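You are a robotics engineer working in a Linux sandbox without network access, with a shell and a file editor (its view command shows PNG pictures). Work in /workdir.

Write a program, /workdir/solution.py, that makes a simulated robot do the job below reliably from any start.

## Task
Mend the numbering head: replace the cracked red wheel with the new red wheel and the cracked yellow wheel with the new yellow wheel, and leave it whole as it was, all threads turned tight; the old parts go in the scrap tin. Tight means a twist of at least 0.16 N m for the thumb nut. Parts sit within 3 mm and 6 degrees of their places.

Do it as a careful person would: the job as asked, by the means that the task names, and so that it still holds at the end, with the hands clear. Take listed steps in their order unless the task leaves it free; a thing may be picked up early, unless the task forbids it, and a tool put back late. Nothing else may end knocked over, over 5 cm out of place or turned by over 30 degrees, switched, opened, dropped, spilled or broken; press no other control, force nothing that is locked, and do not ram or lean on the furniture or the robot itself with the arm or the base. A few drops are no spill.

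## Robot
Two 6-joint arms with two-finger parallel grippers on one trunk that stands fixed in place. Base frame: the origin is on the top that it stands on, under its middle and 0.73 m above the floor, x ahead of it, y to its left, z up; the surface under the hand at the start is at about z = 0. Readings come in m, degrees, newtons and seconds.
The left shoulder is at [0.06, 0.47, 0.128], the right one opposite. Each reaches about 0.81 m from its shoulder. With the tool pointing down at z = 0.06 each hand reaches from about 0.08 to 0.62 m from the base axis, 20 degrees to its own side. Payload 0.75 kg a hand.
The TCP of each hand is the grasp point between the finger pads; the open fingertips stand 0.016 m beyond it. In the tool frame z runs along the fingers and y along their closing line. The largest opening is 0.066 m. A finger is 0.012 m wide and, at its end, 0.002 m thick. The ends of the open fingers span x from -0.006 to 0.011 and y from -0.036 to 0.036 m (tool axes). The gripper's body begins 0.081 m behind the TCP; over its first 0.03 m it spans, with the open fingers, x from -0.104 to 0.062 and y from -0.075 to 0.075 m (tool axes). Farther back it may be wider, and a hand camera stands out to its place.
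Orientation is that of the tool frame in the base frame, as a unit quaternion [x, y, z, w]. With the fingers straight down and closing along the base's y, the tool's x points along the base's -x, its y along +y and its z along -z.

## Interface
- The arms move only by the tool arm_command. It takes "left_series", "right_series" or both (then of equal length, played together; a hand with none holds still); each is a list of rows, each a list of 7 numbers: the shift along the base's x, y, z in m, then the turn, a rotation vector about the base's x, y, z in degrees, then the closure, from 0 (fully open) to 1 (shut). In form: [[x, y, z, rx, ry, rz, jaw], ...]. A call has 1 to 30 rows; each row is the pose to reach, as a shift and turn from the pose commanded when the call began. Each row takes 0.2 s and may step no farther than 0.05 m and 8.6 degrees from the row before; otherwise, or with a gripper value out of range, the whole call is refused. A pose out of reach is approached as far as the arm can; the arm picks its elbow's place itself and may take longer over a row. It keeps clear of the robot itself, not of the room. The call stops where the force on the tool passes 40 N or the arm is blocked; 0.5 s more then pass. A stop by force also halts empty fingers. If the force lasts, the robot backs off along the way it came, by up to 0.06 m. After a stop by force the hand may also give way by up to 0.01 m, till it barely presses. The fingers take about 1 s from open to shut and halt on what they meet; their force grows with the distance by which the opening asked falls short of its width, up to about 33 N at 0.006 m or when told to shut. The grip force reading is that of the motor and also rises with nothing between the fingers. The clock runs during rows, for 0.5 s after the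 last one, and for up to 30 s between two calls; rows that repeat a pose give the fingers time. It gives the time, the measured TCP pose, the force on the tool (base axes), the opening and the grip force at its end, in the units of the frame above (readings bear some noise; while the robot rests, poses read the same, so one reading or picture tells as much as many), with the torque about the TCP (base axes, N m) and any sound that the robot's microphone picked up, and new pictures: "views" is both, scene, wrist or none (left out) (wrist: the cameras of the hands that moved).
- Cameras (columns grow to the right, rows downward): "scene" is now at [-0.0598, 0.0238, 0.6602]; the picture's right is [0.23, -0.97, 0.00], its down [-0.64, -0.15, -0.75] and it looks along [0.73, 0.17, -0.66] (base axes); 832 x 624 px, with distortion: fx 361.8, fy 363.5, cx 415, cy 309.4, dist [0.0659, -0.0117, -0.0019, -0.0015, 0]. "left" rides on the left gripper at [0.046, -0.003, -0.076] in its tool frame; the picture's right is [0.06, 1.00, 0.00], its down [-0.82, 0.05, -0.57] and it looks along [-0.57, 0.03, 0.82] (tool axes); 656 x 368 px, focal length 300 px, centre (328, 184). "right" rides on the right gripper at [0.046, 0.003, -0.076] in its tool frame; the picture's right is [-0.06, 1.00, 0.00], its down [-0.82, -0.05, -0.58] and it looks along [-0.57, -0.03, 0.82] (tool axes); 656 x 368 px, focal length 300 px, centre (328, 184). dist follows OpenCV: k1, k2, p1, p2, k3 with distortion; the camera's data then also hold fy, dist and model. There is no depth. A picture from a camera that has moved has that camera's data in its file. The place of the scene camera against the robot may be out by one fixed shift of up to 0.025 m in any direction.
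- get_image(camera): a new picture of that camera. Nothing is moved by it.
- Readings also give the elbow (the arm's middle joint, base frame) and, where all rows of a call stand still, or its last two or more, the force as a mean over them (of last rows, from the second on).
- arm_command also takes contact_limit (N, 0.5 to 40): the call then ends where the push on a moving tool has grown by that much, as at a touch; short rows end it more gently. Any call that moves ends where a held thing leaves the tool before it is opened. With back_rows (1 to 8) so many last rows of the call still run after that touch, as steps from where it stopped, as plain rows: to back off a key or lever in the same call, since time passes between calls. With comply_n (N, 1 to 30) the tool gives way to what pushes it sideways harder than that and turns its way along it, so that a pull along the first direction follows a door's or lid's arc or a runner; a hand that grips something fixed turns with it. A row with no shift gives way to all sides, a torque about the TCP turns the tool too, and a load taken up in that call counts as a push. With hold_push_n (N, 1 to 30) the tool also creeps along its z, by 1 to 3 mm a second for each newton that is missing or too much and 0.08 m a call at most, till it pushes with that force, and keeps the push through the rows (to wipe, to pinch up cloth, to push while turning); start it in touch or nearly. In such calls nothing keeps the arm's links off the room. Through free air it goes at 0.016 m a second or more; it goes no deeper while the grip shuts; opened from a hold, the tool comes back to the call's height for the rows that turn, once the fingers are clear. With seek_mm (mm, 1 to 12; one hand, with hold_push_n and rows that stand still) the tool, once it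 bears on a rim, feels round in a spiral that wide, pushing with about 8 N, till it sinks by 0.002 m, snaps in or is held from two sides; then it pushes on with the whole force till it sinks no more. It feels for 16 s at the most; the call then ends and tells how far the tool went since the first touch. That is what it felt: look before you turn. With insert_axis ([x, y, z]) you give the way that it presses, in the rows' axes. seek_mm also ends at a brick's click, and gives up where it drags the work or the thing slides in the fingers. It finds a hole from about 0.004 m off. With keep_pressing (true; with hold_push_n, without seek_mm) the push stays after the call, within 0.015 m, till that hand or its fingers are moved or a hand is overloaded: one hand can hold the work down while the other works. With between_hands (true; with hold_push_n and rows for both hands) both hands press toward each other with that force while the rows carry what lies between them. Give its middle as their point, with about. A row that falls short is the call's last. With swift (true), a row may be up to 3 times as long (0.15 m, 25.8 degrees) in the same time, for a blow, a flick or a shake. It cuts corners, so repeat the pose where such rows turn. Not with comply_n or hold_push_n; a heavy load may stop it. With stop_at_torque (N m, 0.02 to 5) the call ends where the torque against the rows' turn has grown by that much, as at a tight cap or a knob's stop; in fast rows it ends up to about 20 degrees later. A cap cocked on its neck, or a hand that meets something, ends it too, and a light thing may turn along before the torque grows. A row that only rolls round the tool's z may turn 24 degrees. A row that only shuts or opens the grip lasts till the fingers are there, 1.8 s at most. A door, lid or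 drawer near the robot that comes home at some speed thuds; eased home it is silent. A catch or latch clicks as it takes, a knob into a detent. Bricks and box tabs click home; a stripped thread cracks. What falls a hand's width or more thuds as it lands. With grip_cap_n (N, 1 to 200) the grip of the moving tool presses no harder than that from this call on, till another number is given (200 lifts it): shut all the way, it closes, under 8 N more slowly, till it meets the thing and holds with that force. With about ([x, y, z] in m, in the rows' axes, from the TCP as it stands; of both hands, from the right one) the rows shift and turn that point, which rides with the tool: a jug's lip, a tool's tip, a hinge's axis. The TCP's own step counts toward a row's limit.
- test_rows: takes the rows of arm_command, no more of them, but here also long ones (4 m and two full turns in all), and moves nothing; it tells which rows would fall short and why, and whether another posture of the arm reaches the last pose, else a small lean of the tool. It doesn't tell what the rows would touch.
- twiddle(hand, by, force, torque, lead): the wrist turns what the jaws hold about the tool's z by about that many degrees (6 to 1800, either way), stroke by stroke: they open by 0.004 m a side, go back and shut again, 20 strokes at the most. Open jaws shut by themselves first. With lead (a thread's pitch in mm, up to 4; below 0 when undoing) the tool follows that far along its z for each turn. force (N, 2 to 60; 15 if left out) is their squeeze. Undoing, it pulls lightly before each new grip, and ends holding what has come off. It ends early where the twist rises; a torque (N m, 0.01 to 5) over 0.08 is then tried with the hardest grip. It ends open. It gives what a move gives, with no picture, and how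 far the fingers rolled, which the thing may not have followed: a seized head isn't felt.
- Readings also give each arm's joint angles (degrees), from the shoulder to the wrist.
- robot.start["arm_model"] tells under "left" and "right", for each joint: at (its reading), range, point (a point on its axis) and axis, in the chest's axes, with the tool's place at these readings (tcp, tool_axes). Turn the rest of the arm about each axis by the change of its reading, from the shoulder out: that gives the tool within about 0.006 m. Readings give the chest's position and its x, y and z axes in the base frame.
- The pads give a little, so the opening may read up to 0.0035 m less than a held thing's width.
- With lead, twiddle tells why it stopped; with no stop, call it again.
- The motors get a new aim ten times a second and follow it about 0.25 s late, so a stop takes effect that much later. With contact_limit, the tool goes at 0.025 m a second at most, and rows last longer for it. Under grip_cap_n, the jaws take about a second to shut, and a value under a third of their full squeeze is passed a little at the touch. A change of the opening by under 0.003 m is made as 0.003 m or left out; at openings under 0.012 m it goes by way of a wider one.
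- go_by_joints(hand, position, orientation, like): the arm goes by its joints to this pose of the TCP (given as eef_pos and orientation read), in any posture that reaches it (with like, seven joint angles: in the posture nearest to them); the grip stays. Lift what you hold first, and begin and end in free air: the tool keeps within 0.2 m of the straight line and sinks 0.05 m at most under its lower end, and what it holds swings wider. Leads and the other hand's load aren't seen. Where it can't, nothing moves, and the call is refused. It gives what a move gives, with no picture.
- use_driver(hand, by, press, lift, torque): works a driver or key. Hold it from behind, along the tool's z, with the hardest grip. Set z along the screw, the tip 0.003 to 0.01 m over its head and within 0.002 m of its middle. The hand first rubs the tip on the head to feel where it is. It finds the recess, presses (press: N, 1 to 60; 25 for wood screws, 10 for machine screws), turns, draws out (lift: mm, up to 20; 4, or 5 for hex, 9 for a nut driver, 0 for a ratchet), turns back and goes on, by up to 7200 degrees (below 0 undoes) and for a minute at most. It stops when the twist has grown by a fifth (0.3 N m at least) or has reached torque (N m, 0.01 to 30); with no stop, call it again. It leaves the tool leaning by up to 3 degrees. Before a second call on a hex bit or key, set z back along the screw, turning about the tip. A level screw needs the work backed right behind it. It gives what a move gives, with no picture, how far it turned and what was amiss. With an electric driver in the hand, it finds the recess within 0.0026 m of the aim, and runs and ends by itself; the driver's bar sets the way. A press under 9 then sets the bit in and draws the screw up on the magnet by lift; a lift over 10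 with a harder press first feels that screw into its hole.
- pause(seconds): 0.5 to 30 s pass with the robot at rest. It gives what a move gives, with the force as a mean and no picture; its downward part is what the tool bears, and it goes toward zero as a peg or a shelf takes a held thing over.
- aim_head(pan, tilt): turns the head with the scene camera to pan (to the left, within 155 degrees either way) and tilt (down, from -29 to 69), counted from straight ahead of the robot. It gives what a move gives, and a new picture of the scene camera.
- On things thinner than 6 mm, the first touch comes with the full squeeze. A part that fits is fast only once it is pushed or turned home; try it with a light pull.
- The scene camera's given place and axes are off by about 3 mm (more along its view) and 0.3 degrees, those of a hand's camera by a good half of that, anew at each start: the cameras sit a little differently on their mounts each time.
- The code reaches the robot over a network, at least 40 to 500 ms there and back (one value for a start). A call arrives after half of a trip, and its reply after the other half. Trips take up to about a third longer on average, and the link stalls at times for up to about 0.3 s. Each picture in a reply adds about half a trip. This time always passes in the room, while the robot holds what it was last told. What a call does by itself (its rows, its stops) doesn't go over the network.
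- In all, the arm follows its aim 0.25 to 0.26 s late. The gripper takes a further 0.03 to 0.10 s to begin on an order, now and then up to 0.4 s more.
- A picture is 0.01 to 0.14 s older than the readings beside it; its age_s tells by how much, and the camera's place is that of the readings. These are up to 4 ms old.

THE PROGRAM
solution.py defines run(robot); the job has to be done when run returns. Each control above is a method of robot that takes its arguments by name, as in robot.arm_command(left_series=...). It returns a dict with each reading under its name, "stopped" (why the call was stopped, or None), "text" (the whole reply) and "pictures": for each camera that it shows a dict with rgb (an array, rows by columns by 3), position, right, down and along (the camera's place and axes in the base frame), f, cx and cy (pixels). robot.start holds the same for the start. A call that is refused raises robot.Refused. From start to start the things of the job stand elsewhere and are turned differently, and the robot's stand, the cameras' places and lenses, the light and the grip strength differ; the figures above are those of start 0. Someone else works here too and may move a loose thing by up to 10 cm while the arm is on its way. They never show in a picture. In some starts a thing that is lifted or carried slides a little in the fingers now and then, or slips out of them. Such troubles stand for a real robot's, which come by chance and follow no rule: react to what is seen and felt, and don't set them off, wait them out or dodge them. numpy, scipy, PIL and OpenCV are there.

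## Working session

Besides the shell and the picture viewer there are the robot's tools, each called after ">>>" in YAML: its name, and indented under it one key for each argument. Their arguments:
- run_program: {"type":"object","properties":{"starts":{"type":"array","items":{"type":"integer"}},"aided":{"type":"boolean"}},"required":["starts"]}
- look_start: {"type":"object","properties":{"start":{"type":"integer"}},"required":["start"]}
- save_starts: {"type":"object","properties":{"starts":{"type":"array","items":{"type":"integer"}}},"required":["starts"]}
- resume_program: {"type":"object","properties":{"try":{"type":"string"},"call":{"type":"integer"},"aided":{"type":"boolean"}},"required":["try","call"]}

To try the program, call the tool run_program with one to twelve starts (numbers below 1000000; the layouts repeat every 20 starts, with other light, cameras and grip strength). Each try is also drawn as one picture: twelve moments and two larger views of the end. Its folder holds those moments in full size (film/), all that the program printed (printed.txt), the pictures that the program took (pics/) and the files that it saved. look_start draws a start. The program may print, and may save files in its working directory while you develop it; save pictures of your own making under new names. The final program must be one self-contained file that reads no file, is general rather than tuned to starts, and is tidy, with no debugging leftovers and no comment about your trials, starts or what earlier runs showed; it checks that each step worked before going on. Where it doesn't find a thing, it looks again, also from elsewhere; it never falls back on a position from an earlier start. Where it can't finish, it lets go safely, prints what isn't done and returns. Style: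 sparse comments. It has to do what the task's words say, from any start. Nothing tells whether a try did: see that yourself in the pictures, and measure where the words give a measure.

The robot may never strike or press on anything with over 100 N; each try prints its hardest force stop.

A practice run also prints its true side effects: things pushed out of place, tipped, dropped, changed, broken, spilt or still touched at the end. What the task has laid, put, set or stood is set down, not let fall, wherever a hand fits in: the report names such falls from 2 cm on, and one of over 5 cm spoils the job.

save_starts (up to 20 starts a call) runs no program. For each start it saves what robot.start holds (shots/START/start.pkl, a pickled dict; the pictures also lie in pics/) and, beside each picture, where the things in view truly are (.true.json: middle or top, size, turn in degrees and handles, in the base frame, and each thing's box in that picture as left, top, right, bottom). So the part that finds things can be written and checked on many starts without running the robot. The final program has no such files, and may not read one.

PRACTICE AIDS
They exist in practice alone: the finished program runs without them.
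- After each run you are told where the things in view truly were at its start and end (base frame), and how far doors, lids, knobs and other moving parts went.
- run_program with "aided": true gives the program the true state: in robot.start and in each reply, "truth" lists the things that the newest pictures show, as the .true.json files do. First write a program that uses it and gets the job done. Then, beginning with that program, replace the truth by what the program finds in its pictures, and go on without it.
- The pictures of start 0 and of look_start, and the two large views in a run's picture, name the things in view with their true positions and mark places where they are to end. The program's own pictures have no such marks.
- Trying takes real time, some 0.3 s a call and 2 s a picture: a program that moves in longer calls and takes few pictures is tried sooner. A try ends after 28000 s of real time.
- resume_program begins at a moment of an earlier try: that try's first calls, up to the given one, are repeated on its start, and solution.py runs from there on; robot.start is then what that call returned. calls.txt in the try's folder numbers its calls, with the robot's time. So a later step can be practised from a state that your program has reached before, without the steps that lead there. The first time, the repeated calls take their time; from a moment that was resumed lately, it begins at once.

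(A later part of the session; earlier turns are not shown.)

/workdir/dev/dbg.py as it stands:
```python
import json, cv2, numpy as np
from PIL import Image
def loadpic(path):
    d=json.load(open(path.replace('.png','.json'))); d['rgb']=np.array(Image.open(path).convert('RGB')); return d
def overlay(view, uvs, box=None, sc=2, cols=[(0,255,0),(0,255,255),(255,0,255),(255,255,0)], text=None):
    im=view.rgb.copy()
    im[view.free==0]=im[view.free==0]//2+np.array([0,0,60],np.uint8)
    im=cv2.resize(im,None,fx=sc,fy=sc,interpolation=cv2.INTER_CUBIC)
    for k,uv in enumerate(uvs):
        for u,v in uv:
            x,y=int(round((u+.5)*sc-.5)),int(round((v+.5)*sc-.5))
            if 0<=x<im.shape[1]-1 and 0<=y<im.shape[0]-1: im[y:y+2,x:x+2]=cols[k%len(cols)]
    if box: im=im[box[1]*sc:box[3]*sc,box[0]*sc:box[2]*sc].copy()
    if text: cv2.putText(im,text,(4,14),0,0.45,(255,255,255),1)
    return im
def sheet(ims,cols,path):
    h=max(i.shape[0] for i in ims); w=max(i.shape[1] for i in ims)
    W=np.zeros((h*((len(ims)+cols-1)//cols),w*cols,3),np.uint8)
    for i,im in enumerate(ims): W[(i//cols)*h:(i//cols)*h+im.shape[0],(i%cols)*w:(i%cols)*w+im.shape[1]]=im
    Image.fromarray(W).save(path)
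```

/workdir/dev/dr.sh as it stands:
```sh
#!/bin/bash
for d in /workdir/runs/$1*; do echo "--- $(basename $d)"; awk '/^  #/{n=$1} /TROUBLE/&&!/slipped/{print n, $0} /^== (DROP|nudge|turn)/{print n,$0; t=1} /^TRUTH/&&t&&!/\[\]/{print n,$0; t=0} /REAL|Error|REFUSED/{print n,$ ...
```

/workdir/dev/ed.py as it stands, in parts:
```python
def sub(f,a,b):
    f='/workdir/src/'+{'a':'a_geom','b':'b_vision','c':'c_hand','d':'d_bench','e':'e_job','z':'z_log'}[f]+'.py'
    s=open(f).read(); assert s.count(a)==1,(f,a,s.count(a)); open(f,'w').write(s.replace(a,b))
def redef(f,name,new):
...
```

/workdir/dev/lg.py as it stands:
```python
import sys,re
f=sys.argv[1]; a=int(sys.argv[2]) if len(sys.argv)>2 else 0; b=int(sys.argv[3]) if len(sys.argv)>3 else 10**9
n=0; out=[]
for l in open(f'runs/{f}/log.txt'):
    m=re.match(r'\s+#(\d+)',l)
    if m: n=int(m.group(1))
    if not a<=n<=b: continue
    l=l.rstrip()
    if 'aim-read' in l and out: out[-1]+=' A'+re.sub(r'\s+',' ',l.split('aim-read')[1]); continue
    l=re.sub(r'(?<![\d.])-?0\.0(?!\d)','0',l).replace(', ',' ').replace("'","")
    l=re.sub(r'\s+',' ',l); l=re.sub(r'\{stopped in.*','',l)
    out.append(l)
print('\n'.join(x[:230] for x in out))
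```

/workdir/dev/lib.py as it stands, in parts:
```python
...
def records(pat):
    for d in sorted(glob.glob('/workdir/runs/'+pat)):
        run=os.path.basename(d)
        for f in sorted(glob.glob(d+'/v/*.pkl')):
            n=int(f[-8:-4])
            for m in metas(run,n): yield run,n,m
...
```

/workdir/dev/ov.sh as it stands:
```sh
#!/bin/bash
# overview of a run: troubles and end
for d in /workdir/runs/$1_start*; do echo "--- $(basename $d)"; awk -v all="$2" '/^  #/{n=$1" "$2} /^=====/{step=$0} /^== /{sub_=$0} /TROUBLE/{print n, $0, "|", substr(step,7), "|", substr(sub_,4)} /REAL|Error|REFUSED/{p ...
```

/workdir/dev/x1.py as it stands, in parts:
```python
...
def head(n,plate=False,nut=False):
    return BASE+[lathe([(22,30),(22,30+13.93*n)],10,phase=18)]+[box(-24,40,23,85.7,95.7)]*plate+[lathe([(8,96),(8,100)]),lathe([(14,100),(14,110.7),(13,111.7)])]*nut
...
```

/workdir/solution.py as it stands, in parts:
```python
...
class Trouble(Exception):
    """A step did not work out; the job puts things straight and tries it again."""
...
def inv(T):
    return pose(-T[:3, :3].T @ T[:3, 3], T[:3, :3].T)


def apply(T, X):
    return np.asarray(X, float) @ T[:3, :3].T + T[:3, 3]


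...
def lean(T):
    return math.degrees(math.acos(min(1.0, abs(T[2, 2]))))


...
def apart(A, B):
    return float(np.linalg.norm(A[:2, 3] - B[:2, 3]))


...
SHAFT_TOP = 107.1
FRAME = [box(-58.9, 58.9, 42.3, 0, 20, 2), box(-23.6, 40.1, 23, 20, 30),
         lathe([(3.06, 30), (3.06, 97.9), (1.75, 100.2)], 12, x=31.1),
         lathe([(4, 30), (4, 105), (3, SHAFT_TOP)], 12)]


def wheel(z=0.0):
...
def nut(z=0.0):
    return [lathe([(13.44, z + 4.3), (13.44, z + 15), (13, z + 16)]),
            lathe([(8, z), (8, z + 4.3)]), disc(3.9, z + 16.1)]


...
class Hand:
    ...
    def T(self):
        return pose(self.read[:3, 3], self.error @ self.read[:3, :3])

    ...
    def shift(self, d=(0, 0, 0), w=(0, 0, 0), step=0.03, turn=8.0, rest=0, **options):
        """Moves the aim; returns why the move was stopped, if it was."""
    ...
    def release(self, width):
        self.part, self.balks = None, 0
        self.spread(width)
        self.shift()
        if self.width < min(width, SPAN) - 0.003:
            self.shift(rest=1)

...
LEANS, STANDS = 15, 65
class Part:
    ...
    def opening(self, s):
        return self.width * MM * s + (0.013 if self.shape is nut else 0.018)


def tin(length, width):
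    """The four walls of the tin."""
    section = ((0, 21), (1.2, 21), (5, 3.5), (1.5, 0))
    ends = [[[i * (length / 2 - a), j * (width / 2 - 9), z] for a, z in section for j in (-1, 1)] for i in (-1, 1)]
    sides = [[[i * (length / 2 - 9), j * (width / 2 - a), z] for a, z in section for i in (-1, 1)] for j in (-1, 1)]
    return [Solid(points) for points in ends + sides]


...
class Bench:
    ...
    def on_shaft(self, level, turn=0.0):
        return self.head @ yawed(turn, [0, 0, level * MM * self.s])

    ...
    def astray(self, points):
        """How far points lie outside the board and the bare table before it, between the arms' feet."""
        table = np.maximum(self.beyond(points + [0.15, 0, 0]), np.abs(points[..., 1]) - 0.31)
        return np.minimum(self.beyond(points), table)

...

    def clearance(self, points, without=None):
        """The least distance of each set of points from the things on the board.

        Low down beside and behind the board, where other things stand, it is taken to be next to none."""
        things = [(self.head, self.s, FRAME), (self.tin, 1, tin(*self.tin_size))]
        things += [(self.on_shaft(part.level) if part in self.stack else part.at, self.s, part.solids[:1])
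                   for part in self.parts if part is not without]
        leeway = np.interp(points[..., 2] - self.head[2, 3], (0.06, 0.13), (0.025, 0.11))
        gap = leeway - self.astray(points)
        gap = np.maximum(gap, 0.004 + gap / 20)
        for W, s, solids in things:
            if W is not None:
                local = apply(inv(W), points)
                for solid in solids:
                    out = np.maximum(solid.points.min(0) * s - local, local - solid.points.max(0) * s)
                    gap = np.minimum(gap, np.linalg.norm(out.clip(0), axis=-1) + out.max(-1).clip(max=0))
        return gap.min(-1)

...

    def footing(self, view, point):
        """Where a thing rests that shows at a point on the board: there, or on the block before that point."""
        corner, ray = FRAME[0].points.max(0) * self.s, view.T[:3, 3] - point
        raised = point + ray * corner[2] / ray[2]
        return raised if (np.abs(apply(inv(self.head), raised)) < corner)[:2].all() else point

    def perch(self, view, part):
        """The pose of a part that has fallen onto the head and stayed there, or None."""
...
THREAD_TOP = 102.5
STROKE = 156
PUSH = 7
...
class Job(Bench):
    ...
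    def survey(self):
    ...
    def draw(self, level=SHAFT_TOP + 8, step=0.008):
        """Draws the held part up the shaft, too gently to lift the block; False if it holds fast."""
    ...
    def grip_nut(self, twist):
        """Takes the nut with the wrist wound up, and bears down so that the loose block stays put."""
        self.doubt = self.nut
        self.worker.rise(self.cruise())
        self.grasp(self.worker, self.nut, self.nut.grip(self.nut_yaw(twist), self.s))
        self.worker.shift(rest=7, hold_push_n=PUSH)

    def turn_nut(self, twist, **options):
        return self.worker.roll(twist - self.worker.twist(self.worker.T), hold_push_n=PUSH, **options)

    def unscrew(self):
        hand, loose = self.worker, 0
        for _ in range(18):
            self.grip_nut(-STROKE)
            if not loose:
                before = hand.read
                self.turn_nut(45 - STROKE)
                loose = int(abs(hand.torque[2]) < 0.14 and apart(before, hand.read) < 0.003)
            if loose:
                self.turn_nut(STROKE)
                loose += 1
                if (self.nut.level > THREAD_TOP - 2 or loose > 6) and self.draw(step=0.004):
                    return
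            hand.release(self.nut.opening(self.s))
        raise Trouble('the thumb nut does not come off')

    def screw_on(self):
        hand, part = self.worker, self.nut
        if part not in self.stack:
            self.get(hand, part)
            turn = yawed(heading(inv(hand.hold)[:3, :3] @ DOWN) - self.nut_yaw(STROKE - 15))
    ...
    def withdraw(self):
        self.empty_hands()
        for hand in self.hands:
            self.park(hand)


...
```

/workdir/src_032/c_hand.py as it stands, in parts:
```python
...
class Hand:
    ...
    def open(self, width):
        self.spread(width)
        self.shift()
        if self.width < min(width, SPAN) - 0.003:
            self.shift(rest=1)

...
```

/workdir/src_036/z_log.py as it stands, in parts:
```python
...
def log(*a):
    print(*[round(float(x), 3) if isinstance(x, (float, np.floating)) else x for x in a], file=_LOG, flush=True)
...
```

```bash
cd /workdir && cp dev/final_033.py solution.py; dev/dr.sh 036 120; dev/ov.sh 036 | sed -n '/start2$/,/REAL/p' | cut -c1-120
```

```text
--- 036_start14
#126 == DROP thumb nut [316.71 204.39 172.55]
#151 == DROP end plate [322.7  155.76 174.61]
#175 == DROP cracked yellow wheel [258.76  50.11 179.41]
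#213 TRUTH [('cracked yellow wheel', [0.241, -0.084, 0.013], -105.0, 0)]
#256 == DROP blue wheel [313.01 194.04 174.51]
#293 TRUTH [('cracked red wheel', [0.238, -0.043, 0.013], -90.0, 0)]
#334 == DROP red wheel [224.5   67.25 173.15]
#384 TRUTH [('red wheel', [0.245, 0.113, 0.026], -90.0, 90)]
#384 TROUBLE the red wheel is nowhere to be seen
#418 == turn over red wheel
#449 TRUTH [('red wheel', [0.239, -0.066, 0.013], -79.0, 0)]
#590 == DROP end plate [281.3   10.1  151.83]
#604 TRUTH [('end plate', [0.286, 0.011, 0.022], 4.0, 31)]
#614 == DROP end plate [293.     8.5  151.81]
#619 TRUTH [('end plate', [0.286, 0.012, 0.022], 4.0, 33)]
#628 == DROP end plate [292.     8.9  180.11]
#633 TRUTH [('end plate', [0.294, 0.011, 0.022], 4.0, 31)]
#695 == DROP thumb nut [340.9 185.  165.7]
#708 TRUTH [('thumb nut', [0.28, 0.254, 0.014], -80.0, 180)]
#716 == turn over thumb nut
#718 == DROP thumb nut [259.5  192.93 205.36]
#725 TRUTH [('thumb nut', [0.279, 0.257, 0.014], -25.0, 180)]
#733 == turn over thumb nut
#761 TRUTH [('thumb nut', [0.236, -0.024, 0.014], 46.0, 0)]
#885 REAL 2265.295 CPU 61.592 18:33:41
--- 036_start2
#144 == DROP thumb nut [311.48 134.48 179.87]
#643 TROUBLE the thumb nut does not come off
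#907 TROUBLE the thumb nut does not come off
#1174 TROUBLE the thumb nut does not come off
#1436 TROUBLE the thumb nut does not come off
#1600 REAL 5045.875 CPU 43.111 19:20:09
--- 036_start3
#125 == DROP thumb nut [261.43 -44.95 179.46]
#149 == DROP end plate [323.84 -85.85 182.05]
#172 == DROP end plate [324.95 -51.72 184.6 ]
#209 TRUTH [('cracked yellow wheel', [0.35, -0.248, 0.016], -78.0, 0), ('scrap tin', [0.354, -0.222, 0.017], -97.0, 0)]
#259 == DROP cracked red wheel [338.62 -45.04 186.43]
#272 TRUTH [('cracked red wheel', [0.502, 0.29, 0.009], -99.0, 150)]
#278 TROUBLE something is in the way of the left hand
#282 == nudge cracked red wheel [496.6, 284.0, 3.0, 15.0, 12.5, 8.7] [498.0, 285.2, 12.8, 0.0, 0.0, -155.2] [540.1, 304.
#288 TROUBLE something is in the way of the left hand
#292 TRUTH [('cracked red wheel', [0.502, 0.29, 0.009], -99.0, 150)]
#292 == nudge cracked red wheel [497.6, 283.2, 3.0, 15.5, 11.8, 8.1] [499.1, 284.3, 12.8, 0.0, 0.0, -157.6] [541.9, 302.
#298 TROUBLE something is in the way of the left hand
#302 TRUTH [('cracked red wheel', [0.502, 0.29, 0.009], -99.0, 150)]
#367 == DROP red wheel [344.9  96.8 186.3]
#372 TRUTH [('red wheel', [0.347, 0.097, 0.012], -134.0, 0)]
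#476 == DROP yellow wheel [408.6 283.6 168.7]
#481 TRUTH [('yellow wheel', [0.408, 0.286, 0.012], 4.0, 0)]
#571 == DROP end plate [305.1  -92.51 176.06]
#580 TRUTH [('end plate', [0.389, -0.136, 0.011], 173.0, 180)]
#580 == nudge end plate [394.6, -136.5, 11.7, 1.5, -1.8, 173.1] [387.0, -135.7, 11.1, 0.0, 0.0, 158.9] [442.6, -157.2, 2
#607 TRUTH [('end plate', [0.399, -0.118, 0.011], -179.0, 180)]
#619 == DROP end plate [ 364.27 -103.76  185.29]
#628 TRUTH [('end plate', [0.396, -0.094, 0.011], -165.0, 180)]
#641 == DROP end plate [ 294.04 -103.6   172.48]
#651 TRUTH [('end plate', [0.373, -0.101, 0.02], 172.0, 27)]
#658 TROUBLE something is in the way of the right hand
#662 == nudge end plate [379.2, -97.3, 21.3, -3.5, -25.1, 170.8] [371.2, -98.2, 11.1, 0.0, 0.0, -128.0] [407.2, -52.1, 3
#673 TRUTH [('end plate', [0.372, -0.103, 0.011], 171.0, 0)]
#764 TROUBLE the thumb nut is nowhere to be seen
#774 == nudge thumb nut [316.9, 28.3, 27.1, 0.0, -0.0, -72.3] [316.9, 28.3, 9.5, 0.0, 0.0, 175.6] [354.3, 25.4, 50.2, 0.
#779 TROUBLE the right hand ran into something
#782 TRUTH [('thumb nut', [0.319, 0.024, 0.033], -77.0, 180)]
#782 == nudge thumb nut [318.0, 27.9, 27.8, 0.1, 0.1, 5.0] [318.0, 27.9, 9.5, 0.0, 0.0, 172.6] [355.3, 23.1, 50.9, 0.0, 
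#785 TROUBLE the thumb nut is not where it was
#789 TRUTH [('thumb nut', [0.319, 0.024, 0.033], -77.0, 180)]
#789 == nudge thumb nut [317.5, 27.3, 28.8, 0.0, 0.0, 18.0] [317.5, 27.3, 9.5, 0.0, 0.0, 95.9] [321.4, -10.2, 51.9, 0.0,
#792 TROUBLE the thumb nut is not where it was
#796 TRUTH [('thumb nut', [0.319, 0.024, 0.033], -77.0, 180)]
#796 == nudge thumb nut [318.2, 28.1, 28.9, 0.0, 0.0, -11.8] [318.2, 28.1, 9.5, 0.0, 0.0, 74.4] [308.1, -8.2, 52.0, 0.0,
#800 TROUBLE the thumb nut is not where it was
#804 TRUTH [('thumb nut', [0.319, 0.024, 0.033], -77.0, 180)]
#804 == nudge thumb nut [318.1, 26.6, 30.3, 0.1, 0.0, 12.2] [318.1, 26.6, 9.5, 0.0, 0.0, 97.8] [323.2, -10.7, 53.4, 0.0,
#808 TROUBLE something is in the way of the right hand
#812 TRUTH [('thumb nut', [0.319, 0.024, 0.033], -77.0, 180)]
#812 == nudge thumb nut [319.1, 27.3, 33.6, 1.6, -0.7, -1.0] [319.4, 27.2, 9.5, 0.0, 0.0, 81.9] [314.1, -10.1, 56.7, 0.0
#818 TROUBLE the thumb nut is not where it was
#822 REAL 1975.6 CPU 91.902 18:28:56
--- 036_start5
#147 == DROP thumb nut [351.14 176.36 178.64]
#208 TRUTH [('cracked yellow wheel', [0.241, -0.026, 0.013], -101.0, 0)]
#265 == DROP blue wheel [352.8  181.08 179.7 ]
#291 == DROP cracked red wheel [289.67  60.08 182.15]
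#337 TRUTH [('cracked red wheel', [0.133, 0.329, 0.016], -78.0, 90)]
#337 TROUBLE the cracked red wheel is nowhere to be seen
#382 TROUBLE the cracked red wheel is nowhere to be seen
#382     if _S['lost'] > 1: raise RuntimeError('lost')
#382 RuntimeError: lost
#382 REAL 1088.008 CPU 45.682 18:14:15
--- 036_start2
#146 218 TROUBLE the thumb nut slipped from the fingers | take off the thumb nut | DROP thumb nut [311.48 134.48 179.87]
#387 505 TROUBLE the thumb nut slipped from the fingers | take off the thumb nut | grasp thumb nut left [0.0, 0.0, 21.5,
#643 810 TROUBLE the thumb nut does not come off | take off the thumb nut | grasp thumb nut left [0.0, 0.0, 21.5, 0.0, 0
#907 1120 TROUBLE the thumb nut does not come off | take off the thumb nut | grasp thumb nut left [0.0, 0.0, 21.5, 0.0, 
#1174 1436 TROUBLE the thumb nut does not come off | take off the thumb nut | grasp thumb nut left [0.0, 0.0, 21.5, 0.0,
#1436 1744 TROUBLE the thumb nut does not come off | take off the thumb nut | grasp thumb nut left [0.0, 0.0, 21.5, 0.0,
#1597 1934 TROUBLE the thumb nut slipped from the fingers | take off the thumb nut | grasp thumb nut left [0.0, 0.0, 21.
#1600 1940 REAL 5045.875 CPU 43.111 19:20:09
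```

```bash
cd /workdir && python dev/lg.py 036_start2 134 141 | cut -c1-135 | grep -v "^ head\|see "; echo ...; python dev/lg.py 036_start2 150 182 | cut -c1-150 | grep -v "^ head\|see "; grep "on shaft thumb" runs/036_start2/log.txt | awk '{printf "%.1f ", $5}' | cut -c1-500
```

```text
 #134 200 L (1r [-0.1 -0.4 -1.7 0.2 0.1 0.3]) > p [324.1 71.1 130.0] z [-2.4 -1.4] y147.5 F [0.7 0.5 -0.6] T-0.01 w37.4/0 A [-0.78 -1.1
 #135 201 L (1r [0.1 -1.7 -1.4 -0.1 0.1 -0.2]) > p [324.1 70.1 130.0] z [-2.4 -1.6] y147.5 F [0.9 -0.4 0.2] T-0.01 w37.4/0 A [-0.69 -1.
 #136 202 L (2r [0 0 0 0 0 0]) > p [323.8 68.8 130.2] z [-2.2 -1.7] y147.3 F [0.2 0 -0.2] T0.03 w23.7/33 {grip_cap_n: 40} A [-0.39 -0.5
 taken [0 0 -24.1 -0.4 0 129.4]
 #137 205 L (8r [0 0 0 0 0 0]) > p [323.8 68.8 130.0] z [-2.0 -2.0] y147.3 F [-0.9 1.7 7.3] T0.01 w23.7/33 {hold_push_n: 7} A [-0.39 -0
 #138 208 L (14r [0 0 0 8.3 17.4 311.4]) > p [323.9 68.5 130.1] z [-1.9 -2.3] y98.4 F [-0.3 0.7 5.2] T-0.04 w23.7/33 {hold_push_n: 7} A
 #139 209 L (1r [0 0 4.0 0 0 0]) > p [323.8 68.4 130.1] z [-1.9 -2.3] y98.7 F [1.3 -0.8 5.3] T-0.06 w23.7/33 A [-0.39 -0.18 40.78] [-0.
 #140 210 L (1r [0 0 4.0 0 0 0]) > p [323.4 69.0 130.7] z [-2.1 -2.1] y98.8 F [1.2 1.1 0] T-0.01 w23.7/33 A [ 0.04 -0.74 44.18] [-1.07 
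 #141 211 L (1r [0.2 -0.2 4.0 0 0 0]) > p [322.1 70.5 132.9] z [-2.5 -1.7] y98.8 F [-1.5 2.9 -1.3] T-0.02 w23.7/33 A [ 1.51 -2.41 45.98
...
 #150 224 L (3r [19.3 -94.2 -1.9 -0.2 -0.1 -1.0]) > p [324.4 73.6 177.6] z [-2.2 -1.7] y-37.2 F [-1.7 2.4 -2.0] T-0.05 w66.0/0 A [ 1.06 -0.83 41.36] [
 on shaft thumb nut 101.189 0.083 0.908
===== take off the thumb nut
== grasp thumb nut left [0 0 21.5 0 0 -129.1]
 #152 228 L (8r [0 0 0 -4.6 -8.9 -175.1]) > p [325.0 72.9 177.6] z [-2.3 -1.7] y148.3 F [-0.4 1.4 0.9] T0.03 w37.9/0 A [ 0.46 -0.13 41.36] [-1.19 -0.8
 #153 229 L (1r [-2.4 -2.3 -1.7 0.2 0.3 -0.9]) > p [323.7 71.7 177.7] z [-2.2 -1.7] y147.2 F [-0.6 0.5 0] T0.05 w37.9/0 A [-0.62 -1.21 39.56] [-0.99 -
 on shaft thumb nut 104.078 0.297 0.341
 #155 231 L (2r [0.2 -2.3 -29.9 0.2 0.4 0.8]) > p [325.7 67.5 150.9] z [-2.2 -2.0] y147.3 F [-0.1 -0.2 0.8] T0.00 w37.9/0 A [-2.38 0.66 36.5 ] [-0.58 
 on shaft thumb nut 103.381 0.098 0.314
 #157 232 L (1r [-1.3 1.1 -20.9 0.4 0.3 0.4]) > p [322.8 68.6 131.0] z [-2.6 -1.5] y148.0 F [0.3 -0.1 1.3] T-0.03 w37.9/0 A [-0.73 0.61 35.55] [-0.64 
 #158 233 L (1r [1.2 0.1 -1.9 0 0 -0.1]) > p [323.1 68.1 128.0] z [-2.6 -1.5] y148.0 F [0.6 -1.0 0.8] T0.00 w37.9/0 A [ 0.19 1.23 36.6 ] [-0.62 -0.22 
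 #159 234 L (1r [1.0 0.5 0 0 0 -0.1]) > p [322.8 68.1 127.5] z [-2.7 -1.5] y148.0 F [0.4 -0.1 1.0] T-0.02 w37.9/0 A [ 1.45 1.77 37.1 ] [-0.63 -0.36 -0
 #160 235 L (1r [1.2 0.5 0 0 -0.1 -0.1]) > p [323.2 68.1 127.1] z [-2.6 -1.4] y147.6 F [-0.2 -0.2 0.8] T0.03 w37.9/0 A [ 2.26 2.31 37.5 ] [-0.7 -0.34 
 #161 236 L (1r [0.9 0.5 0 -0.1 0 0.2]) > p [323.2 68.1 127.1] z [-2.6 -1.4] y147.6 F [-0.7 0 0.4] T0.03 w37.9/0 A [ 3.13 2.86 37.5 ] [-0.77 -0.34 0.1
 #162 238 L (2r [0 0 0 0 0 0]) > p [323.7 68.6 127.0] z [-2.6 -1.4] y147.5 F [-0.4 -0.2 1.2] T0.01 w24.4/33 {grip_cap_n: 40} A [ 2.63 2.36 37.6 ] [-0.
 taken [-0.4 0 -20.5 0.1 0 129.1]
 #163 240 L (8r [0 0 0 0 0 0]) > p [323.7 68.6 126.9] z [-2.4 -1.6] y147.5 F [-1.1 1.2 9.0] T-0.04 w24.4/33 {hold_push_n: 7} A [ 2.63 2.36 37.7 ] [-0.
 #164 241 L (2r [0 0 0 1.7 1.7 44.8]) > p [326.1 69.0 126.4] z [-2.1 -1.7] y-168.9 F [1.8 0.5 2.5] T-0.35 w24.8/33 {hold_push_n: 7} A [ 0.23 1.96 38.2
 #165 243 L (1r [0 0 0 0 0 0]) > p [325.1 69.6 125.4] z [-2.5 -1.5] y-167.6 F [0.2 0.5 0.8] T0.04 w37.5/0 A [ 1.23 1.36 39.2 ] [-0.63 -0.27 0.15]
 #166 244 L (2r [0 0 59.4 0 0 0]) > p [324.2 70.8 172.2] z [-3.4 -0.4] y-167.9 F [-0.9 1.4 -1.2] T-0.04 w37.5/0 A [ 2.13 0.16 51.84] [-1.79 -1.2 0.53]
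== grasp thumb nut left [0 0 21.5 0 0 -129.5]
 #167 245 L (2r [0 0 0 -1.7 -1.7 -44.6]) > p [324.7 70.0 175.6] z [-3.3 -0.4] y148.6 F [0.6 0.2 0] T0.03 w37.5/0 A [ 1.63 0.96 48.44] [-1.83 -1.13 -0.
 #168 246 L (1r [-0.5 -1.3 1.2 -1.2 -0.8 -1.1]) > p [326.6 67.6 174.3] z [-2.5 -1.7] y147.3 F [1.8 -3.0 0.5] T0.06 w37.5/0 A [-0.74 2.09 50.98] [-1.7 
 on shaft thumb nut 104.462 0.453 0.525
 #170 248 L (2r [-1.8 1.4 -26.1 0.1 0.3 0.7]) > p [324.2 69.6 148.4] z [-2.8 -1.4] y147.5 F [2.2 -1.9 0] T-0.01 w37.5/0 A [-0.13 1.51 50.75] [-1.79 -1
 on shaft thumb nut 103.438 0.02 0.391
 #172 250 L (1r [0 -0.8 -18.6 -0.1 -0.1 0.2]) > p [324.4 69.4 134.3] z [-2.5 -1.9] y147.6 F [2.4 -1.5 1.6] T-0.01 w37.5/0 A [-0.29 0.91 46.22] [-1.41 
 #173 251 L (1r [-0.1 -0.6 -5.2 0.3 0.2 0.1]) > p [324.3 69.6 132.1] z [-2.4 -1.9] y147.6 F [1.0 -2.7 -0.2] T-0.03 w37.5/0 A [-0.33 0.08 43.19] [-1.07
 #174 252 L (1r [-0.1 -0.8 -3.1 0.3 0.3 0.1]) > p [323.6 68.8 131.8] z [-2.4 -1.9] y147.6 F [0 1.1 1.0] T0.01 w37.5/0 A [ 0.32 0.09 40.35] [-0.73 -0.3
 #175 253 L (1r [0.5 -0.1 -4.9 0.3 0.3 0.1]) > p [323.6 68.1 127.5] z [-2.7 -1.6] y147.8 F [0.3 0.6 0.5] T-0.03 w37.5/0 A [ 0.86 0.67 39.8 ] [-0.73 -0
 #176 254 L (2r [0 0 0 0 0 0]) > p [323.8 68.6 127.3] z [-2.7 -1.4] y147.8 F [-0.5 0.5 0.1] T-0.03 w24.4/33 {grip_cap_n: 40} A [ 0.66 0.17 40. ] [-0.9
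 taken [-0.4 0 -21.0 0.1 0 129.5]
 #177 256 L (8r [0 0 0 0 0 0]) > p [323.8 68.6 127.3] z [-2.5 -1.6] y147.8 F [-1.5 2.7 8.7] T-0.08 w24.4/33 {hold_push_n: 7} A [ 0.66 0.17 40. ] [-0.7
 #178 258 L (2r [0 0 0 1.7 1.8 44.4]) > p [326.7 69.2 126.7] z [-2.0 -1.7] y-168.9 F [1.0 2.4 5.6] T-0.37 w24.4/33 {hold_push_n: 7} A [-2.24 -0.43 40.
 #179 259 L (1r [0 0 0 0 0 0]) > p [325.0 68.6 124.7] z [-2.7 -1.7] y-167.8 F [0.4 0.8 1.3] T-0.04 w37.2/0 A [-0.54 0.17 42.6 ] [-0.66 -0.45 0.25]
 #180 260 L (2r [0 0 59.9 0 0 0]) > p [323.8 70.6 171.5] z [-3.8 -0.4] y-167.7 F [-0.8 1.8 -1.6] T-0.04 w37.2/0 A [ 0.66 -1.83 55.72] [-1.93 -1.51 0.1
== grasp thumb nut left [0 0 21.5 0 0 -129.8]
 #181 262 L (2r [0 0 0 -1.8 -1.8 -44.9]) > p [323.8 69.6 173.0] z [-3.5 -0.5] y148.6 F [-0.7 1.9 -2.3] T0.01 w37.2/0 A [ 0.66 -0.83 54.22] [-1.94 -1.2
 #182 263 L (1r [0.4 -0.9 3.6 -1.2 -0.8 -1.2]) > p [326.0 66.7 174.6] z [-2.7 -1.5] y146.8 F [2.2 -2.1 0.2] T0.02 w37.2/0 A [-1.1 1.13 56.25] [-2.01 -
 on shaft thumb nut 104.394 0.372 0.509
97.2 95.8 98.1 97.2 99.2 98.2 100.1 99.1 101.3 100.5 101.8 101.5 102.9 102.4 103.9 103.2 101.2 104.1 103.4 104.5 103.4 104.4 103.3 104.4 103.5 104.4 103.8 104.2 103.7 103.9 103.4 104.2 103.4 104.0 103.4 104.9 103.5 104.2 103.4 103.9 103.9 105.3 103.9 104.3 103.8 105.1 103.5 104.7 103.5 104.4 103.8 102.6 104.2 103.3 104.7 103.6 105.0 103.8 103.8 103.2 105.0 103.8 104.8 102.2 105.1 103.9 103.7 103.3 104.6 102.0 104.7 103.3 106.0 103.0 104.8 103.3 104.7 104.1 104.6 102.9 105.6 104.1 104.7 103.9 105
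```

```bash
cd /workdir; cmp solution.py dev/final_033.py; python dev/lg.py 036_start2 141 147 | cut -c1-125 | grep -v "^ head\|see "; echo ...; python dev/lg.py 036_start2 383 388 | cut -c1-190 | grep -v "^ head\|see "; grep "hold_push_n" runs/036_start2/log.txt | grep -v "'8r'" | grep -o " T[-0-9.]*" | tr -d ' T' | tr '\n' ' ' | cut -c1-420; python - <<'EOF'
exec(open('dev/lib.py').read())
for r,n,m in records('036_start2'):
    if m['name']=='thumb nut' and 100<n<200: print(n,[(t['centre'],t['yaw'],t['tilt']) for t in m['truth'] if t['name'] in('thumb nut','service block')])
EOF
```

```text
 #141 211 L (1r [0.2 -0.2 4.0 0 0 0]) > p [322.1 70.5 132.9] z [-2.5 -1.7] y98.8 F [-1.5 2.9 -1.3] T-0.02 w23.7/33 A [ 1.51 -
 #142 212 L (1r [0.6 -0.7 4.0 0 0 0]) > p [322.2 70.0 137.6] z [-2.5 -1.7] y98.7 F [-1.6 2.0 -0.7] T-0.04 w23.7/33 A [ 2.01 -
 #143 213 L (1r [0.6 -0.5 14.0 0 0 0]) > p [323.1 68.8 151.0] z [-2.5 -1.7] y98.8 F [-1.3 1.3 -0.7] T0.03 w23.7/33 A [ 1.68 -
== put aside thumb nut
 #144 215 L (2r [0 0 33.7 0 0 0]) > p [323.9 67.8 186.3] z [-2.4 -1.9] y98.8 F [-1.9 2.9 -0.9] T-0.03 w23.7/34 A [ 0.88 -0.88
== DROP thumb nut [311.48 134.48 179.87]
 #145 216 L (3r [-18.6 100.0 -9.6 0.6 0.3 6.1]) > p [305.2 161.4 178.6] z [-2.4 -1.5] y104.9 F [2.1 -1.9 0.3] T-0.03 w65.8/0
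 #146 218 L (2r [0 0 0 0 0 0]) > p [305.1 162.4 178.4] z [-2.3 -1.4] y105.0 F [1.4 -1.8 0.5] T-0.02 w0/24 A [ 1.05 4.54 42.5 
TROUBLE the thumb nut slipped from the fingers
===== take off the end plate
 #147 219 L (2r [0 0 0 0 0 0]) > p [305.1 162.4 178.4] z [-2.3 -1.4] y105.0 F [1.4 -1.7 0.1] T-0.04 w0/23 A [ 1.05 4.54 42.5 
...
 #383 498 L (1r [-0.9 -0.9 0 -0.1 -0.1 0]) > p [331.8 81.2 127.0] z [-2.8 -1.9] y149.4 F [-2.0 1.9 -1.2] T0.01 w37.8/0 A [ 3.12 1.22 120.57] [-1.51 -1.05 -0.15]
 #384 499 L (1r [-1.0 -0.8 0 -0.1 -0.1 0]) > p [332.5 79.7 127.9] z [-2.5 -2.2] y149.4 F [-0.1 0.7 -1.0] T-0.05 w37.8/0 A [ 1.45 1.92 119.67] [-1.28 -0.86 -0.2 ]
 #385 501 L (2r [0 0 0 0 0 0]) > p [332.2 78.5 127.9] z [-2.3 -2.2] y149.4 F [0 0.8 -0.2] T-0.04 w24.1/33 {grip_cap_n: 40} A [ 1.75 3.12 119.67] [-1.22 -0.64 -0.2 ]
 taken [2.4 0 -22.2 -0.5 0 147.8]
 #386 503 L (8r [0 0 0 0 0 0]) > p [332.5 78.4 127.7] z [-2.0 -2.4] y149.4 F [-1.3 2.4 7.9] T-0.03 w24.0/33 {hold_push_n: 7} A [ 1.45 3.22 119.87] [-1.02 -0.34 -0.22]
 #387 505 L (2r [0 0 0 1.3 2.7 44.4]) > p [341.9 81.6 127.7] z [-0.9 -2.8] y-166.3 F [2.9 1.0 0.6] T-0.06 w13.9/32 {hold_push_n: 7} A [ -7.95 0.02 119.87] [-0.68 0.71 -0.06]
TROUBLE the thumb nut slipped from the fingers
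===== take off the thumb nut
 #388 506 L (1r [0 0 0 0 0 0]) > p [332.9 77.0 126.4] z [-1.8 -2.6] y-166.6 F [1.1 0.7 0.7] T0.00 w36.0/0 A [ 1.05 4.62 121.17] [-0.81 -0.11 0.2 ]
-0.03 -0.05 -0.04 -0.07 -0.08 -0.02 -0.03 -0.06 -0.04 -0.35 -0.37 -0.35 -0.13 -0.35 -0.36 -0.39 -0.11 -0.05 -0.37 -0.26 -0.02 -0.40 -0.33 -0.34 -0.23 -0.06 -0.11 -0.12 -0.15 -0.24 -0.32 -0.32 -0.32 -0.31 -0.32 -0.27 -0.31 -0.23 -0.14 -0.20 -0.17 -0.21 -0.12 -0.14 -0.11 -0.23 -0.26 -0.22 -0.23 -0.12 -0.23 -0.17 -0.17 -0.13 -0.21 -0.11 -0.12 -0.30 -0.12 -0.12 -0.20 -0.06 -0.08 -0.14 -0.06 -0.11 -0.31 -0.28 -0.34 -0.31 
113 [([0.325, 0.067, 0.108], -23.0, 0), ([0.325, 0.067, 0.055], -85.0, 0)]
115 [([0.325, 0.067, 0.108], -23.0, 0), ([0.325, 0.067, 0.055], -85.0, 0)]
130 [([0.325, 0.067, 0.109], -73.0, 0), ([0.325, 0.067, 0.055], -85.0, 0)]
132 [([0.325, 0.067, 0.109], -73.0, 0), ([0.325, 0.067, 0.055], -85.0, 0)]
151 [([0.325, 0.067, 0.109], -116.0, 0), ([0.325, 0.067, 0.055], -85.0, 0)]
154 [([0.325, 0.067, 0.109], -116.0, 0), ([0.325, 0.067, 0.055], -85.0, 0)]
156 [([0.325, 0.067, 0.109], -116.0, 0), ([0.325, 0.067, 0.055], -85.0, 0)]
169 [([0.326, 0.067, 0.109], -114.0, 0), ([0.326, 0.067, 0.055], -85.0, 0)]
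171 [([0.326, 0.067, 0.109], -114.0, 0), ([0.326, 0.067, 0.055], -85.0, 0)]
183 [([0.326, 0.067, 0.109], -116.0, 0), ([0.326, 0.067, 0.055], -85.0, 0)]
185 [([0.326, 0.067, 0.109], -116.0, 0), ([0.326, 0.067, 0.055], -85.0, 0)]
197 [([0.326, 0.067, 0.109], -114.0, 0), ([0.326, 0.067, 0.055], -85.0, 0)]
199 [([0.326, 0.067, 0.109], -114.0, 0), ([0.326, 0.067, 0.055], -85.0, 0)]
```

```bash
cd /workdir && grep "== nudge" runs/036_start3/log.txt | sed 's/np.float64//g' | awk '{print $3,$4,substr($(NF-1),1,8),substr($NF,1,7)}' | tr '\n' ';'; echo; python dev/lg.py 036_start3 773 786 | cut -c1-140 | grep -v "^ head\|places"; python dev/vs.py 0.6 3 - 036_start3 $(ls runs/036_start3/v | grep png | sed 's/.png//' | awk '$1>=773&&$1<=801{print $1+0}' | head -6)
```

```text
cracked red ((0.0008 (-0.002;cracked red ((0.0007 (-0.003;end plate ((0.0029 (0.0068;end plate (0.01, (0.0033;thumb nut ((-3.242 (0.0034;thumb nut ((-0.000 (0.0033;thumb nut ((-0.001 (0.0046;thumb nut ((-0.001 (0.0051;thumb nut ((-0.002 (0.0048;thumb nut ((-0.002 (0.0060;
 #774 1031 R (7r [-37.2 274.7 1.2 1.7 -2.2 28.9]) > p [348.6 8.9 170.5] z [2.4 3.3] y107.9 F [-2.4 -4.9 -1.0] T0.03 w65.8/0 A [-0.92 -0.29 -
 see 775 thumb nut q0.72 [335.7 -10.6 41.0 56.0 11.9 12.1]
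 see 775 thumb nut q0.47 [458.9 98.7 7.6 0.1 0 -13.1]
 see 775 thumb nut q0.87 [316.9 28.3 27.1 0 0 -72.3]
TRUTH [(thumb nut [0.319 0.024 0.033] -77.0 180)]
 grip [0 0 -162.0] room -0.001
 grip [0 0 -162.0] room -0.001
 grip [18.6 6.1 18.0] room 0
 grip [18.6 6.1 -162.0] room 0
== nudge thumb nut [316.9 28.3 27.1 0 0 -72.3] [316.9 28.3 9.5 0 0 175.6] [354.3 25.4 50.2 0 0 175.6] (np.float64(-3.2426795567669364e-05) n
== grasp thumb nut right [0 0 21.5 0 0 -162.0]
 #776 1034 R (3r [-31.7 19.4 4.0 0.6 -0.9 17.7]) > p [318.5 28.9 166.6] z [1.5 3.9] y125.6 F [-0.9 0 -1.5] T-0.03 w38.8/0 A [-2.55 -0.92 6.6
 #777 1036 R (3r [-1.4 -0.5 -64.6 -2.0 0.9 0.1]) > p [317.5 27.9 112.8] z [1.3 3.2] y125.7 F [2.0 1.8 6.8] T-0.01 w38.9/0 A [-2.94 -0.45 -4.
 see 778 thumb nut q0.55 [316.6 29.6 22.8 -0.7 1.3 -72.2]
 collar -0.075
 #779 1037 R (2r [-0.8 1.6 -48.0 -1.4 0.7 0]) > p [317.4 27.7 113.2] z [1.9 4.5] y125.8 F [-0.5 -1.5 5.9] T-0.04 w38.9/1 stopped in row 2 (r
TROUBLE the right hand ran into something
===== tighten the thumb nut
 #780 1038 R (1r [0 0 0 0 0 0]) > p [318.4 28.6 114.2] z [2.1 4.7] y125.8 F [-0.4 -0.7 1.7] T0.00 w55.0/0 {stops so far: 1 the hardest at 43
 #781 1040 R (3r [0 0 68.3 1.3 -0.7 0]) > p [318.2 27.7 183.2] z [2.7 6.1] y125.7 F [-2.4 -3.6 -0.9] T0.01 w55.0/0 {stops so far: 1 the hard
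===== tighten the thumb nut
 #782 1041 R (1r [13.1 -18.3 -8.7 -3.7 1.8 0.3]) > p [331.7 11.2 176.3] z [1.2 2.9] y125.8 F [0.6 0.5 0.8] T-0.03 w65.9/0 {stops so far: 1 t
 see 783 thumb nut q0.85 [318.0 27.9 27.8 0.1 0.1 5.0]
TRUTH [(thumb nut [0.319 0.024 0.033] -77.0 180)]
 grip [0 0 90.0] room -0.001
 grip [0 0 90.0] room -0.001
 grip [0 -19.6 -90.0] room 0.001
 grip [0 -19.6 90.0] room 0.001
== nudge thumb nut [318.0 27.9 27.8 0.1 0.1 5.0] [318.0 27.9 9.5 0 0 172.6] [355.3 23.1 50.9 0 0 172.6] (np.float64(-0.000672394955918254) n
== grasp thumb nut right [0 0 21.5 0 0 90.0]
 #784 1043 R (4r [-13.7 16.7 -1.8 3.1 1.1 -30.8]) > p [319.8 27.2 172.5] z [2.2 4.3] y95.4 F [-0.1 -0.9 -0.5] T0.04 w38.2/0 {stops so far: 1
 #785 1044 R (3r [-1.6 0.6 -69.6 -2.4 1.6 -0.4]) > p [318.3 26.6 99.5] z [0.9 1.7] y94.9 F [1.7 2.8 1.0] T0.03 w38.2/0 {stops so far: 1 the 
 see 786 thumb nut q0.52 [307.2 24.4 35.0 0.4 0 6.8]
TROUBLE the thumb nut is not where it was
===== tighten the thumb nut
```

View /workdir/pics/m.png

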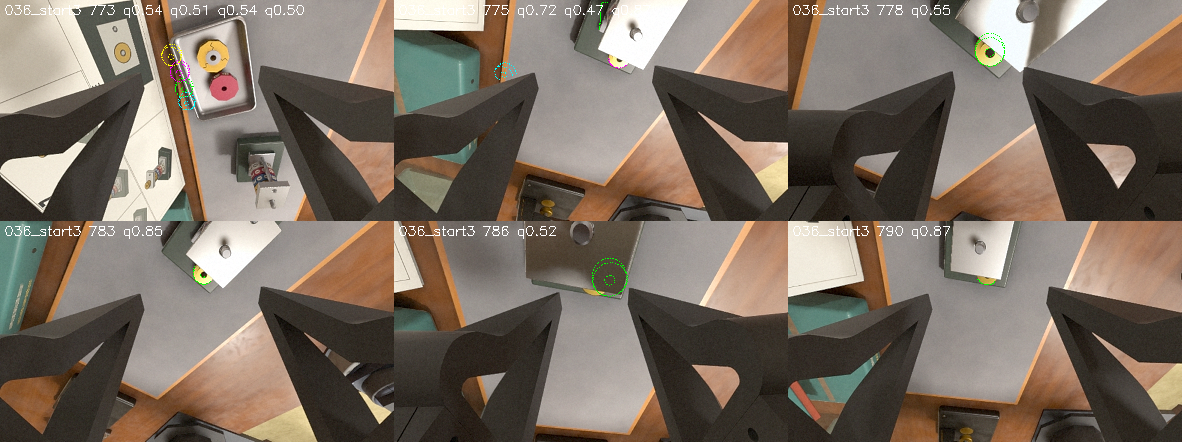

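```bash
cd /workdir && cat > /tmp/e8.py <<'EOF'
exec(open('dev/ed.py').read())
redef('d','clearance','''
    def over_block(self, point):
        return bool((np.abs(apply(inv(self.head), point)) < BLOCK * self.s)[:2].all())

    def clearance(self, points, without=None):
        """The least distance of each set of points from the things on the board and the space under them.

        Low down beside and behind the board, where other things stand, it is taken to be next to none."""
        borne = without and without.at is not None and self.over_block(apply(without.at, without.middle * self.s))
        things = [(self.head, self.s, FRAME[1:] if borne else FRAME), (self.tin, 1, tin(*self.tin_size))]
        things += [(self.on_shaft(part.level) if part in self.stack else part.at, self.s, part.solids[:1])
                   for part in self.parts if part is not without]
        leeway = np.interp(points[..., 2] - self.head[2, 3], (0.06, 0.13), (0.025, 0.11))
        gap = leeway - self.astray(points)
        gap = np.maximum(gap, 0.004 + gap / 20)
        for W, s, solids in things:
            if W is not None:
                local, under = apply(inv(W), points), [0, 0, lean(W) < LEANS]
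                for solid in solids:
                    out = np.maximum(solid.points.min(0) * s - under - local, local - solid.points.max(0) * s)
                    gap = np.minimum(gap, np.linalg.norm(out.clip(0), axis=-1) + out.max(-1).clip(max=0))
        return gap.min(-1)
''')
redef('d','footing','''
    def footing(self, view, point):
        """Where a thing rests that shows at a point on the board: there, or on the block before that point."""
        ray = view.T[:3, 3] - point
        raised = point + ray * BLOCK[2] * self.s / ray[2]
        return raised if self.over_block(raised) else point
''')
sub('a','''(3, SHAFT_TOP)], 12)]
''','''(3, SHAFT_TOP)], 12)]
BLOCK = FRAME[0].points.max(0)
''')
redef('e','unscrew','''
    def unscrew(self):
        hand, loose = self.worker, 0
        for _ in range(18):
            self.grip_nut(-STROKE)
            high = self.nut.level > THREAD_TOP - 2
            if high and not loose and self.draw(step=0.004):
                return
            if not loose:
                before = hand.read
                self.turn_nut(45 - STROKE)
                loose = int(abs(hand.torque[2]) < 0.14 and apart(before, hand.read) < 0.003)
            if loose:
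                self.turn_nut(STROKE)
                loose += 1
                if (high or loose > 6) and self.draw(step=0.004):
                    return
            hand.release(self.nut.opening(self.s))
        raise Trouble('the thumb nut does not come off')
''')
EOF
python /tmp/e8.py; sed -n 144,149p runs/036_start2/calls.txt
cat > dev/x_nut.py <<'EOF'
def _run(robot):
    job = Job(robot)
    job.nut.level = 103
    job.survey()
    hand = job.worker
    job.grip_nut(STROKE)
    log('== A')
    if not job.draw(step=0.004):
        log('== B')
        hand.shift(rest=5, hold_push_n=PUSH)
        job.turn_nut(-STROKE, stop_at_torque=0.12)
        hand.release(job.nut.opening(job.s))
        for k in range(3):
            job.grip_nut(-STROKE)
            job.turn_nut(STROKE, stop_at_torque=0.12)
            log('== C')
            if job.draw(step=0.004): break
            hand.release(job.nut.opening(job.s))
    job.withdraw()
EOF
cat src/[a-e]_*.py src/z_log.py dev/x_nut.py > solution.py
```

```text
144 214.6 s arm_command
145 216.0 s arm_command
146 218.1 s arm_command
147 219.3 s arm_command
148 220.7 s arm_command
149 222.9 s arm_command
```

>>> resume_program:
  try: "036_start2"
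  call: 149
  aided: true

```text
start 2: the program ran to its end; ended at 293 s after 48 calls; force stops 0; side effects: none; picture: runs/037_start2/film.png
truly, at the start (base frame, m): white wheel middle [0.325, 0.067, 0.04], turned -85.0 degrees; red wheel middle [0.299, 0.217, 0.012], turned -121.0 degrees; blue wheel middle [0.325, 0.067, 0.065], turned -85.0 degrees; yellow wheel middle [0.304, 0.402, 0.011], turned -169.0 degrees; end plate middle [0.326, 0.06, 0.089], turned -85.0 degrees; thumb nut middle [0.325, 0.067, 0.102], turned -85.0 degrees; cracked red wheel middle [0.325, 0.067, 0.053], turned -85.0 degrees; cracked yellow wheel middle [0.325, 0.067, 0.078], turned -85.0 degrees; scrap tin top [0.397, -0.126, 0.01], turned -85.0 degrees; numbering press knob middle [0.356, -0.628, 0.069], turned to -0.0 degrees (shut 0.0, open 18.0); service block middle [0.325, 0.067, 0.055], turned -85.0 degrees; postage printer print key middle [0.603, -0.395, 0.124], slid to -0.0 (shut 0.0, open 0.003); grey baize board middle [0.325, 0.067, 0.0], turned -85.0 degrees; numbering press middle [0.36, -0.627, 0.037], turned -85.0 degrees; postage printer middle [0.615, -0.394, 0.057], turned -85.0 degrees; sleeve heat sealer bar middle [0.564, 0.314, 0.091], turned to -0.0 degrees (shut 0.0, open 24.0)
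truly, at the end (base frame, m): white wheel middle [0.325, 0.067, 0.04], turned -85.0 degrees; red wheel middle [0.299, 0.216, 0.012], turned -121.0 degrees; blue wheel middle [0.325, 0.067, 0.065], turned -85.0 degrees; yellow wheel middle [0.304, 0.403, 0.011], turned -168.0 degrees; end plate middle [0.326, 0.06, 0.089], turned -85.0 degrees; thumb nut middle [0.393, 0.189, 0.013], turned -96.0 degrees; cracked red wheel middle [0.325, 0.067, 0.053], turned -85.0 degrees; cracked yellow wheel middle [0.325, 0.067, 0.078], turned -85.0 degrees; scrap tin top [0.398, -0.127, 0.01], turned -85.0 degrees; library seal press lever middle [0.249, 0.529, 0.127], turned to -0.0 degrees (shut 0.0, open 26.0); library seal press seal die middle [0.276, 0.53, 0.053], slid to -0.0 (shut 0.0, open 0.016); numbering press knob middle [0.356, -0.628, 0.069], turned to -0.0 degrees (shut 0.0, open 18.0); library seal press middle [0.276, 0.53, 0.044], turned -88.0 degrees; coin counting bank zero key middle [0.466, 0.592, 0.074], slid to -0.0 (shut 0.0, open 0.003); numbering press middle [0.36, -0.627, 0.037], turned -85.0 degrees; hole punch lever middle [0.222, 0.706, 0.069], turned to -0.0 degrees (shut 0.0, open 20.0)
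truly, parts that move: numbering press knob turns from 0 (shut) to 18 (open) degrees: -0 at the start, -0 to -0 on the way, -0 at the end; postage printer print key slides from 0 (shut) to 3 (open) mm: -0 at the start, -0 to -0 on the way, -0 at the end; sleeve heat sealer bar turns from 0 (shut) to 24 (open) degrees: -0 at the start, -0 to -0 on the way, -0 at the end; library seal press lever turns from 0 (shut) to 26 (open) degrees: -0 at the start, -0 to -0 on the way, -0 at the end; library seal press seal die slides from 0 (shut) to 16 (open) mm: -0 at the start, -0 to -0 on the way, -0 at the end; coin counting bank zero key slides from 0 (shut) to 3 (open) mm: -0 at the start, -0 to -0 on the way, -0 at the end; hole punch lever turns from 0 (shut) to 20 (open) degrees: -0 at the start, -0 to -0 on the way, -0 at the end
```

```bash
cd /workdir && cp dev/final_033.py solution.py; python dev/lg.py 037_start2 22 40 | cut -c1-125 | grep -v "^ head\|see "
```

```text
 #22 261 L (1r [-3.6 2.3 -6.4 0.5 1.1 -0.8]) > p [321.6 67.5 145.4] z [-2.2 -1.5] y98.0 F [0.2 -0.3 0.4] T0.03 w37.9/0 A [-1.
 on shaft thumb nut 103.677 -0.425 0.577
 #24 262 L (1r [1.5 0.5 -16.1 0 -0.2 0.2]) > p [321.5 67.9 130.4] z [-2.2 -1.5] y98.0 F [0.1 -1.1 0.6] T0.01 w37.9/0 A [-0.33
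 #25 263 L (1r [1.6 0.2 -1.8 0 -0.2 0.2]) > p [322.4 67.2 127.7] z [-2.2 -1.7] y98.0 F [0.8 -1.5 0.8] T0.02 w37.9/0 A [ 0.36 
 #26 264 L (1r [0.8 0.8 0 0.1 -0.2 0.2]) > p [322.4 67.2 127.7] z [-2.2 -1.7] y98.0 F [-0.8 -0.8 0.7] T0.01 w37.9/0 A [ 1.2 -
 #27 265 L (1r [0.8 0.8 0 0.1 -0.2 0.2]) > p [323.8 68.7 127.1] z [-1.6 -1.3] y98.3 F [-0.2 0.1 0.8] T-0.02 w37.9/0 A [ 0.63 
 #28 267 L (2r [0 0 0 0 0 0]) > p [323.5 68.4 126.6] z [-1.5 -1.2] y98.3 F [0 0.3 2.1] T0.00 w23.8/33 {grip_cap_n: 40} A [ 0.
 taken [-0.4 0 -20.6 0.2 0 177.5]
 #29 269 L (8r [0 0 0 0 0 0]) > p [323.5 68.5 126.5] z [-1.4 -1.3] y98.3 F [-0.3 0.3 8.7] T-0.01 w23.8/33 {hold_push_n: 7} A 
== A
 #30 270 L (1r [0 0 4.0 0 0 0]) > p [323.5 68.6 126.6] z [-1.4 -1.3] y98.3 F [0.1 -2.1 2.1] T-0.01 w23.8/33 A [ 0.93 -0.85 9.
 #31 271 L (1r [0 0 4.0 0 0 0]) > p [323.3 68.8 127.2] z [-1.6 -1.2] y98.3 F [1.1 -1.3 -1.2] T-0.01 w23.8/33 A [ 1.13 -1.09 1
 #32 272 L (1r [0.1 -0.1 4.0 0 0 0]) > p [322.6 70.5 129.6] z [-1.9 -0.6] y98.2 F [-0.7 1.0 -0.8] T-0.01 w23.7/33 A [ 1.89 -2
 #33 273 L (1r [0.3 -0.7 4.0 0 0 0]) > p [321.8 71.6 131.7] z [-2.2 -0.2] y98.2 F [-0.6 2.2 -1.1] T0.03 w23.7/34 A [ 2.99 -4.
 #34 274 L (1r [0.6 -1.0 4.0 0 0 0]) > p [322.5 70.3 138.8] z [-2.0 -0.4] y98.2 F [-1.4 3.2 -1.3] T0.02 w23.7/33 A [ 2.86 -4.
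 #35 276 L (2r [0 0 0 0 0 0]) > p [322.5 70.3 139.0] z [-2.0 -0.4] y98.2 F [-1.6 2.3 -1.5] T-0.03 w23.7/33 A [ 2.86 -4.39 12.
== put aside thumb nut
 #36 277 L (2r [0 0 45.3 0 0 0]) > p [323.6 69.3 181.8] z [-2.2 -0.2] y98.1 F [-2.1 2.2 -1.8] T0.00 w23.7/33 A [ 1.76 -3.39 1
 #37 279 L (6r [147.4 166.7 -5.5 -0.5 0.1 21.9]) > p [470.6 233.7 182.0] z [-2.0 -1.7] y120.8 F [-3.0 1.6 -2.3] T0.05 w23.7/3
 held [-0.7 0.2 -21.7 0.3 0 177.6] loose q0.83 [-0.9 0.6 -21.6 1.1 -1.4 177.6]
 bare 38 0 1.0
 #39 281 L (3r [-77.5 -42.7 -5.7 -0.5 -1.0 -0.7]) > p [395.9 190.9 171.8] z [-1.1 -2.0] y119.7 F [2.9 -1.7 0.2] T0.00 w23.7/3
 #40 283 L (4r [-2.4 0.1 -93.8 0 0.3 0.2]) > p [391.2 193.8 89.6] z [-0.1 -2.6] y120.3 F [0.5 0.2 0.5] T0.01 w23.7/33 A [ 1.6
```

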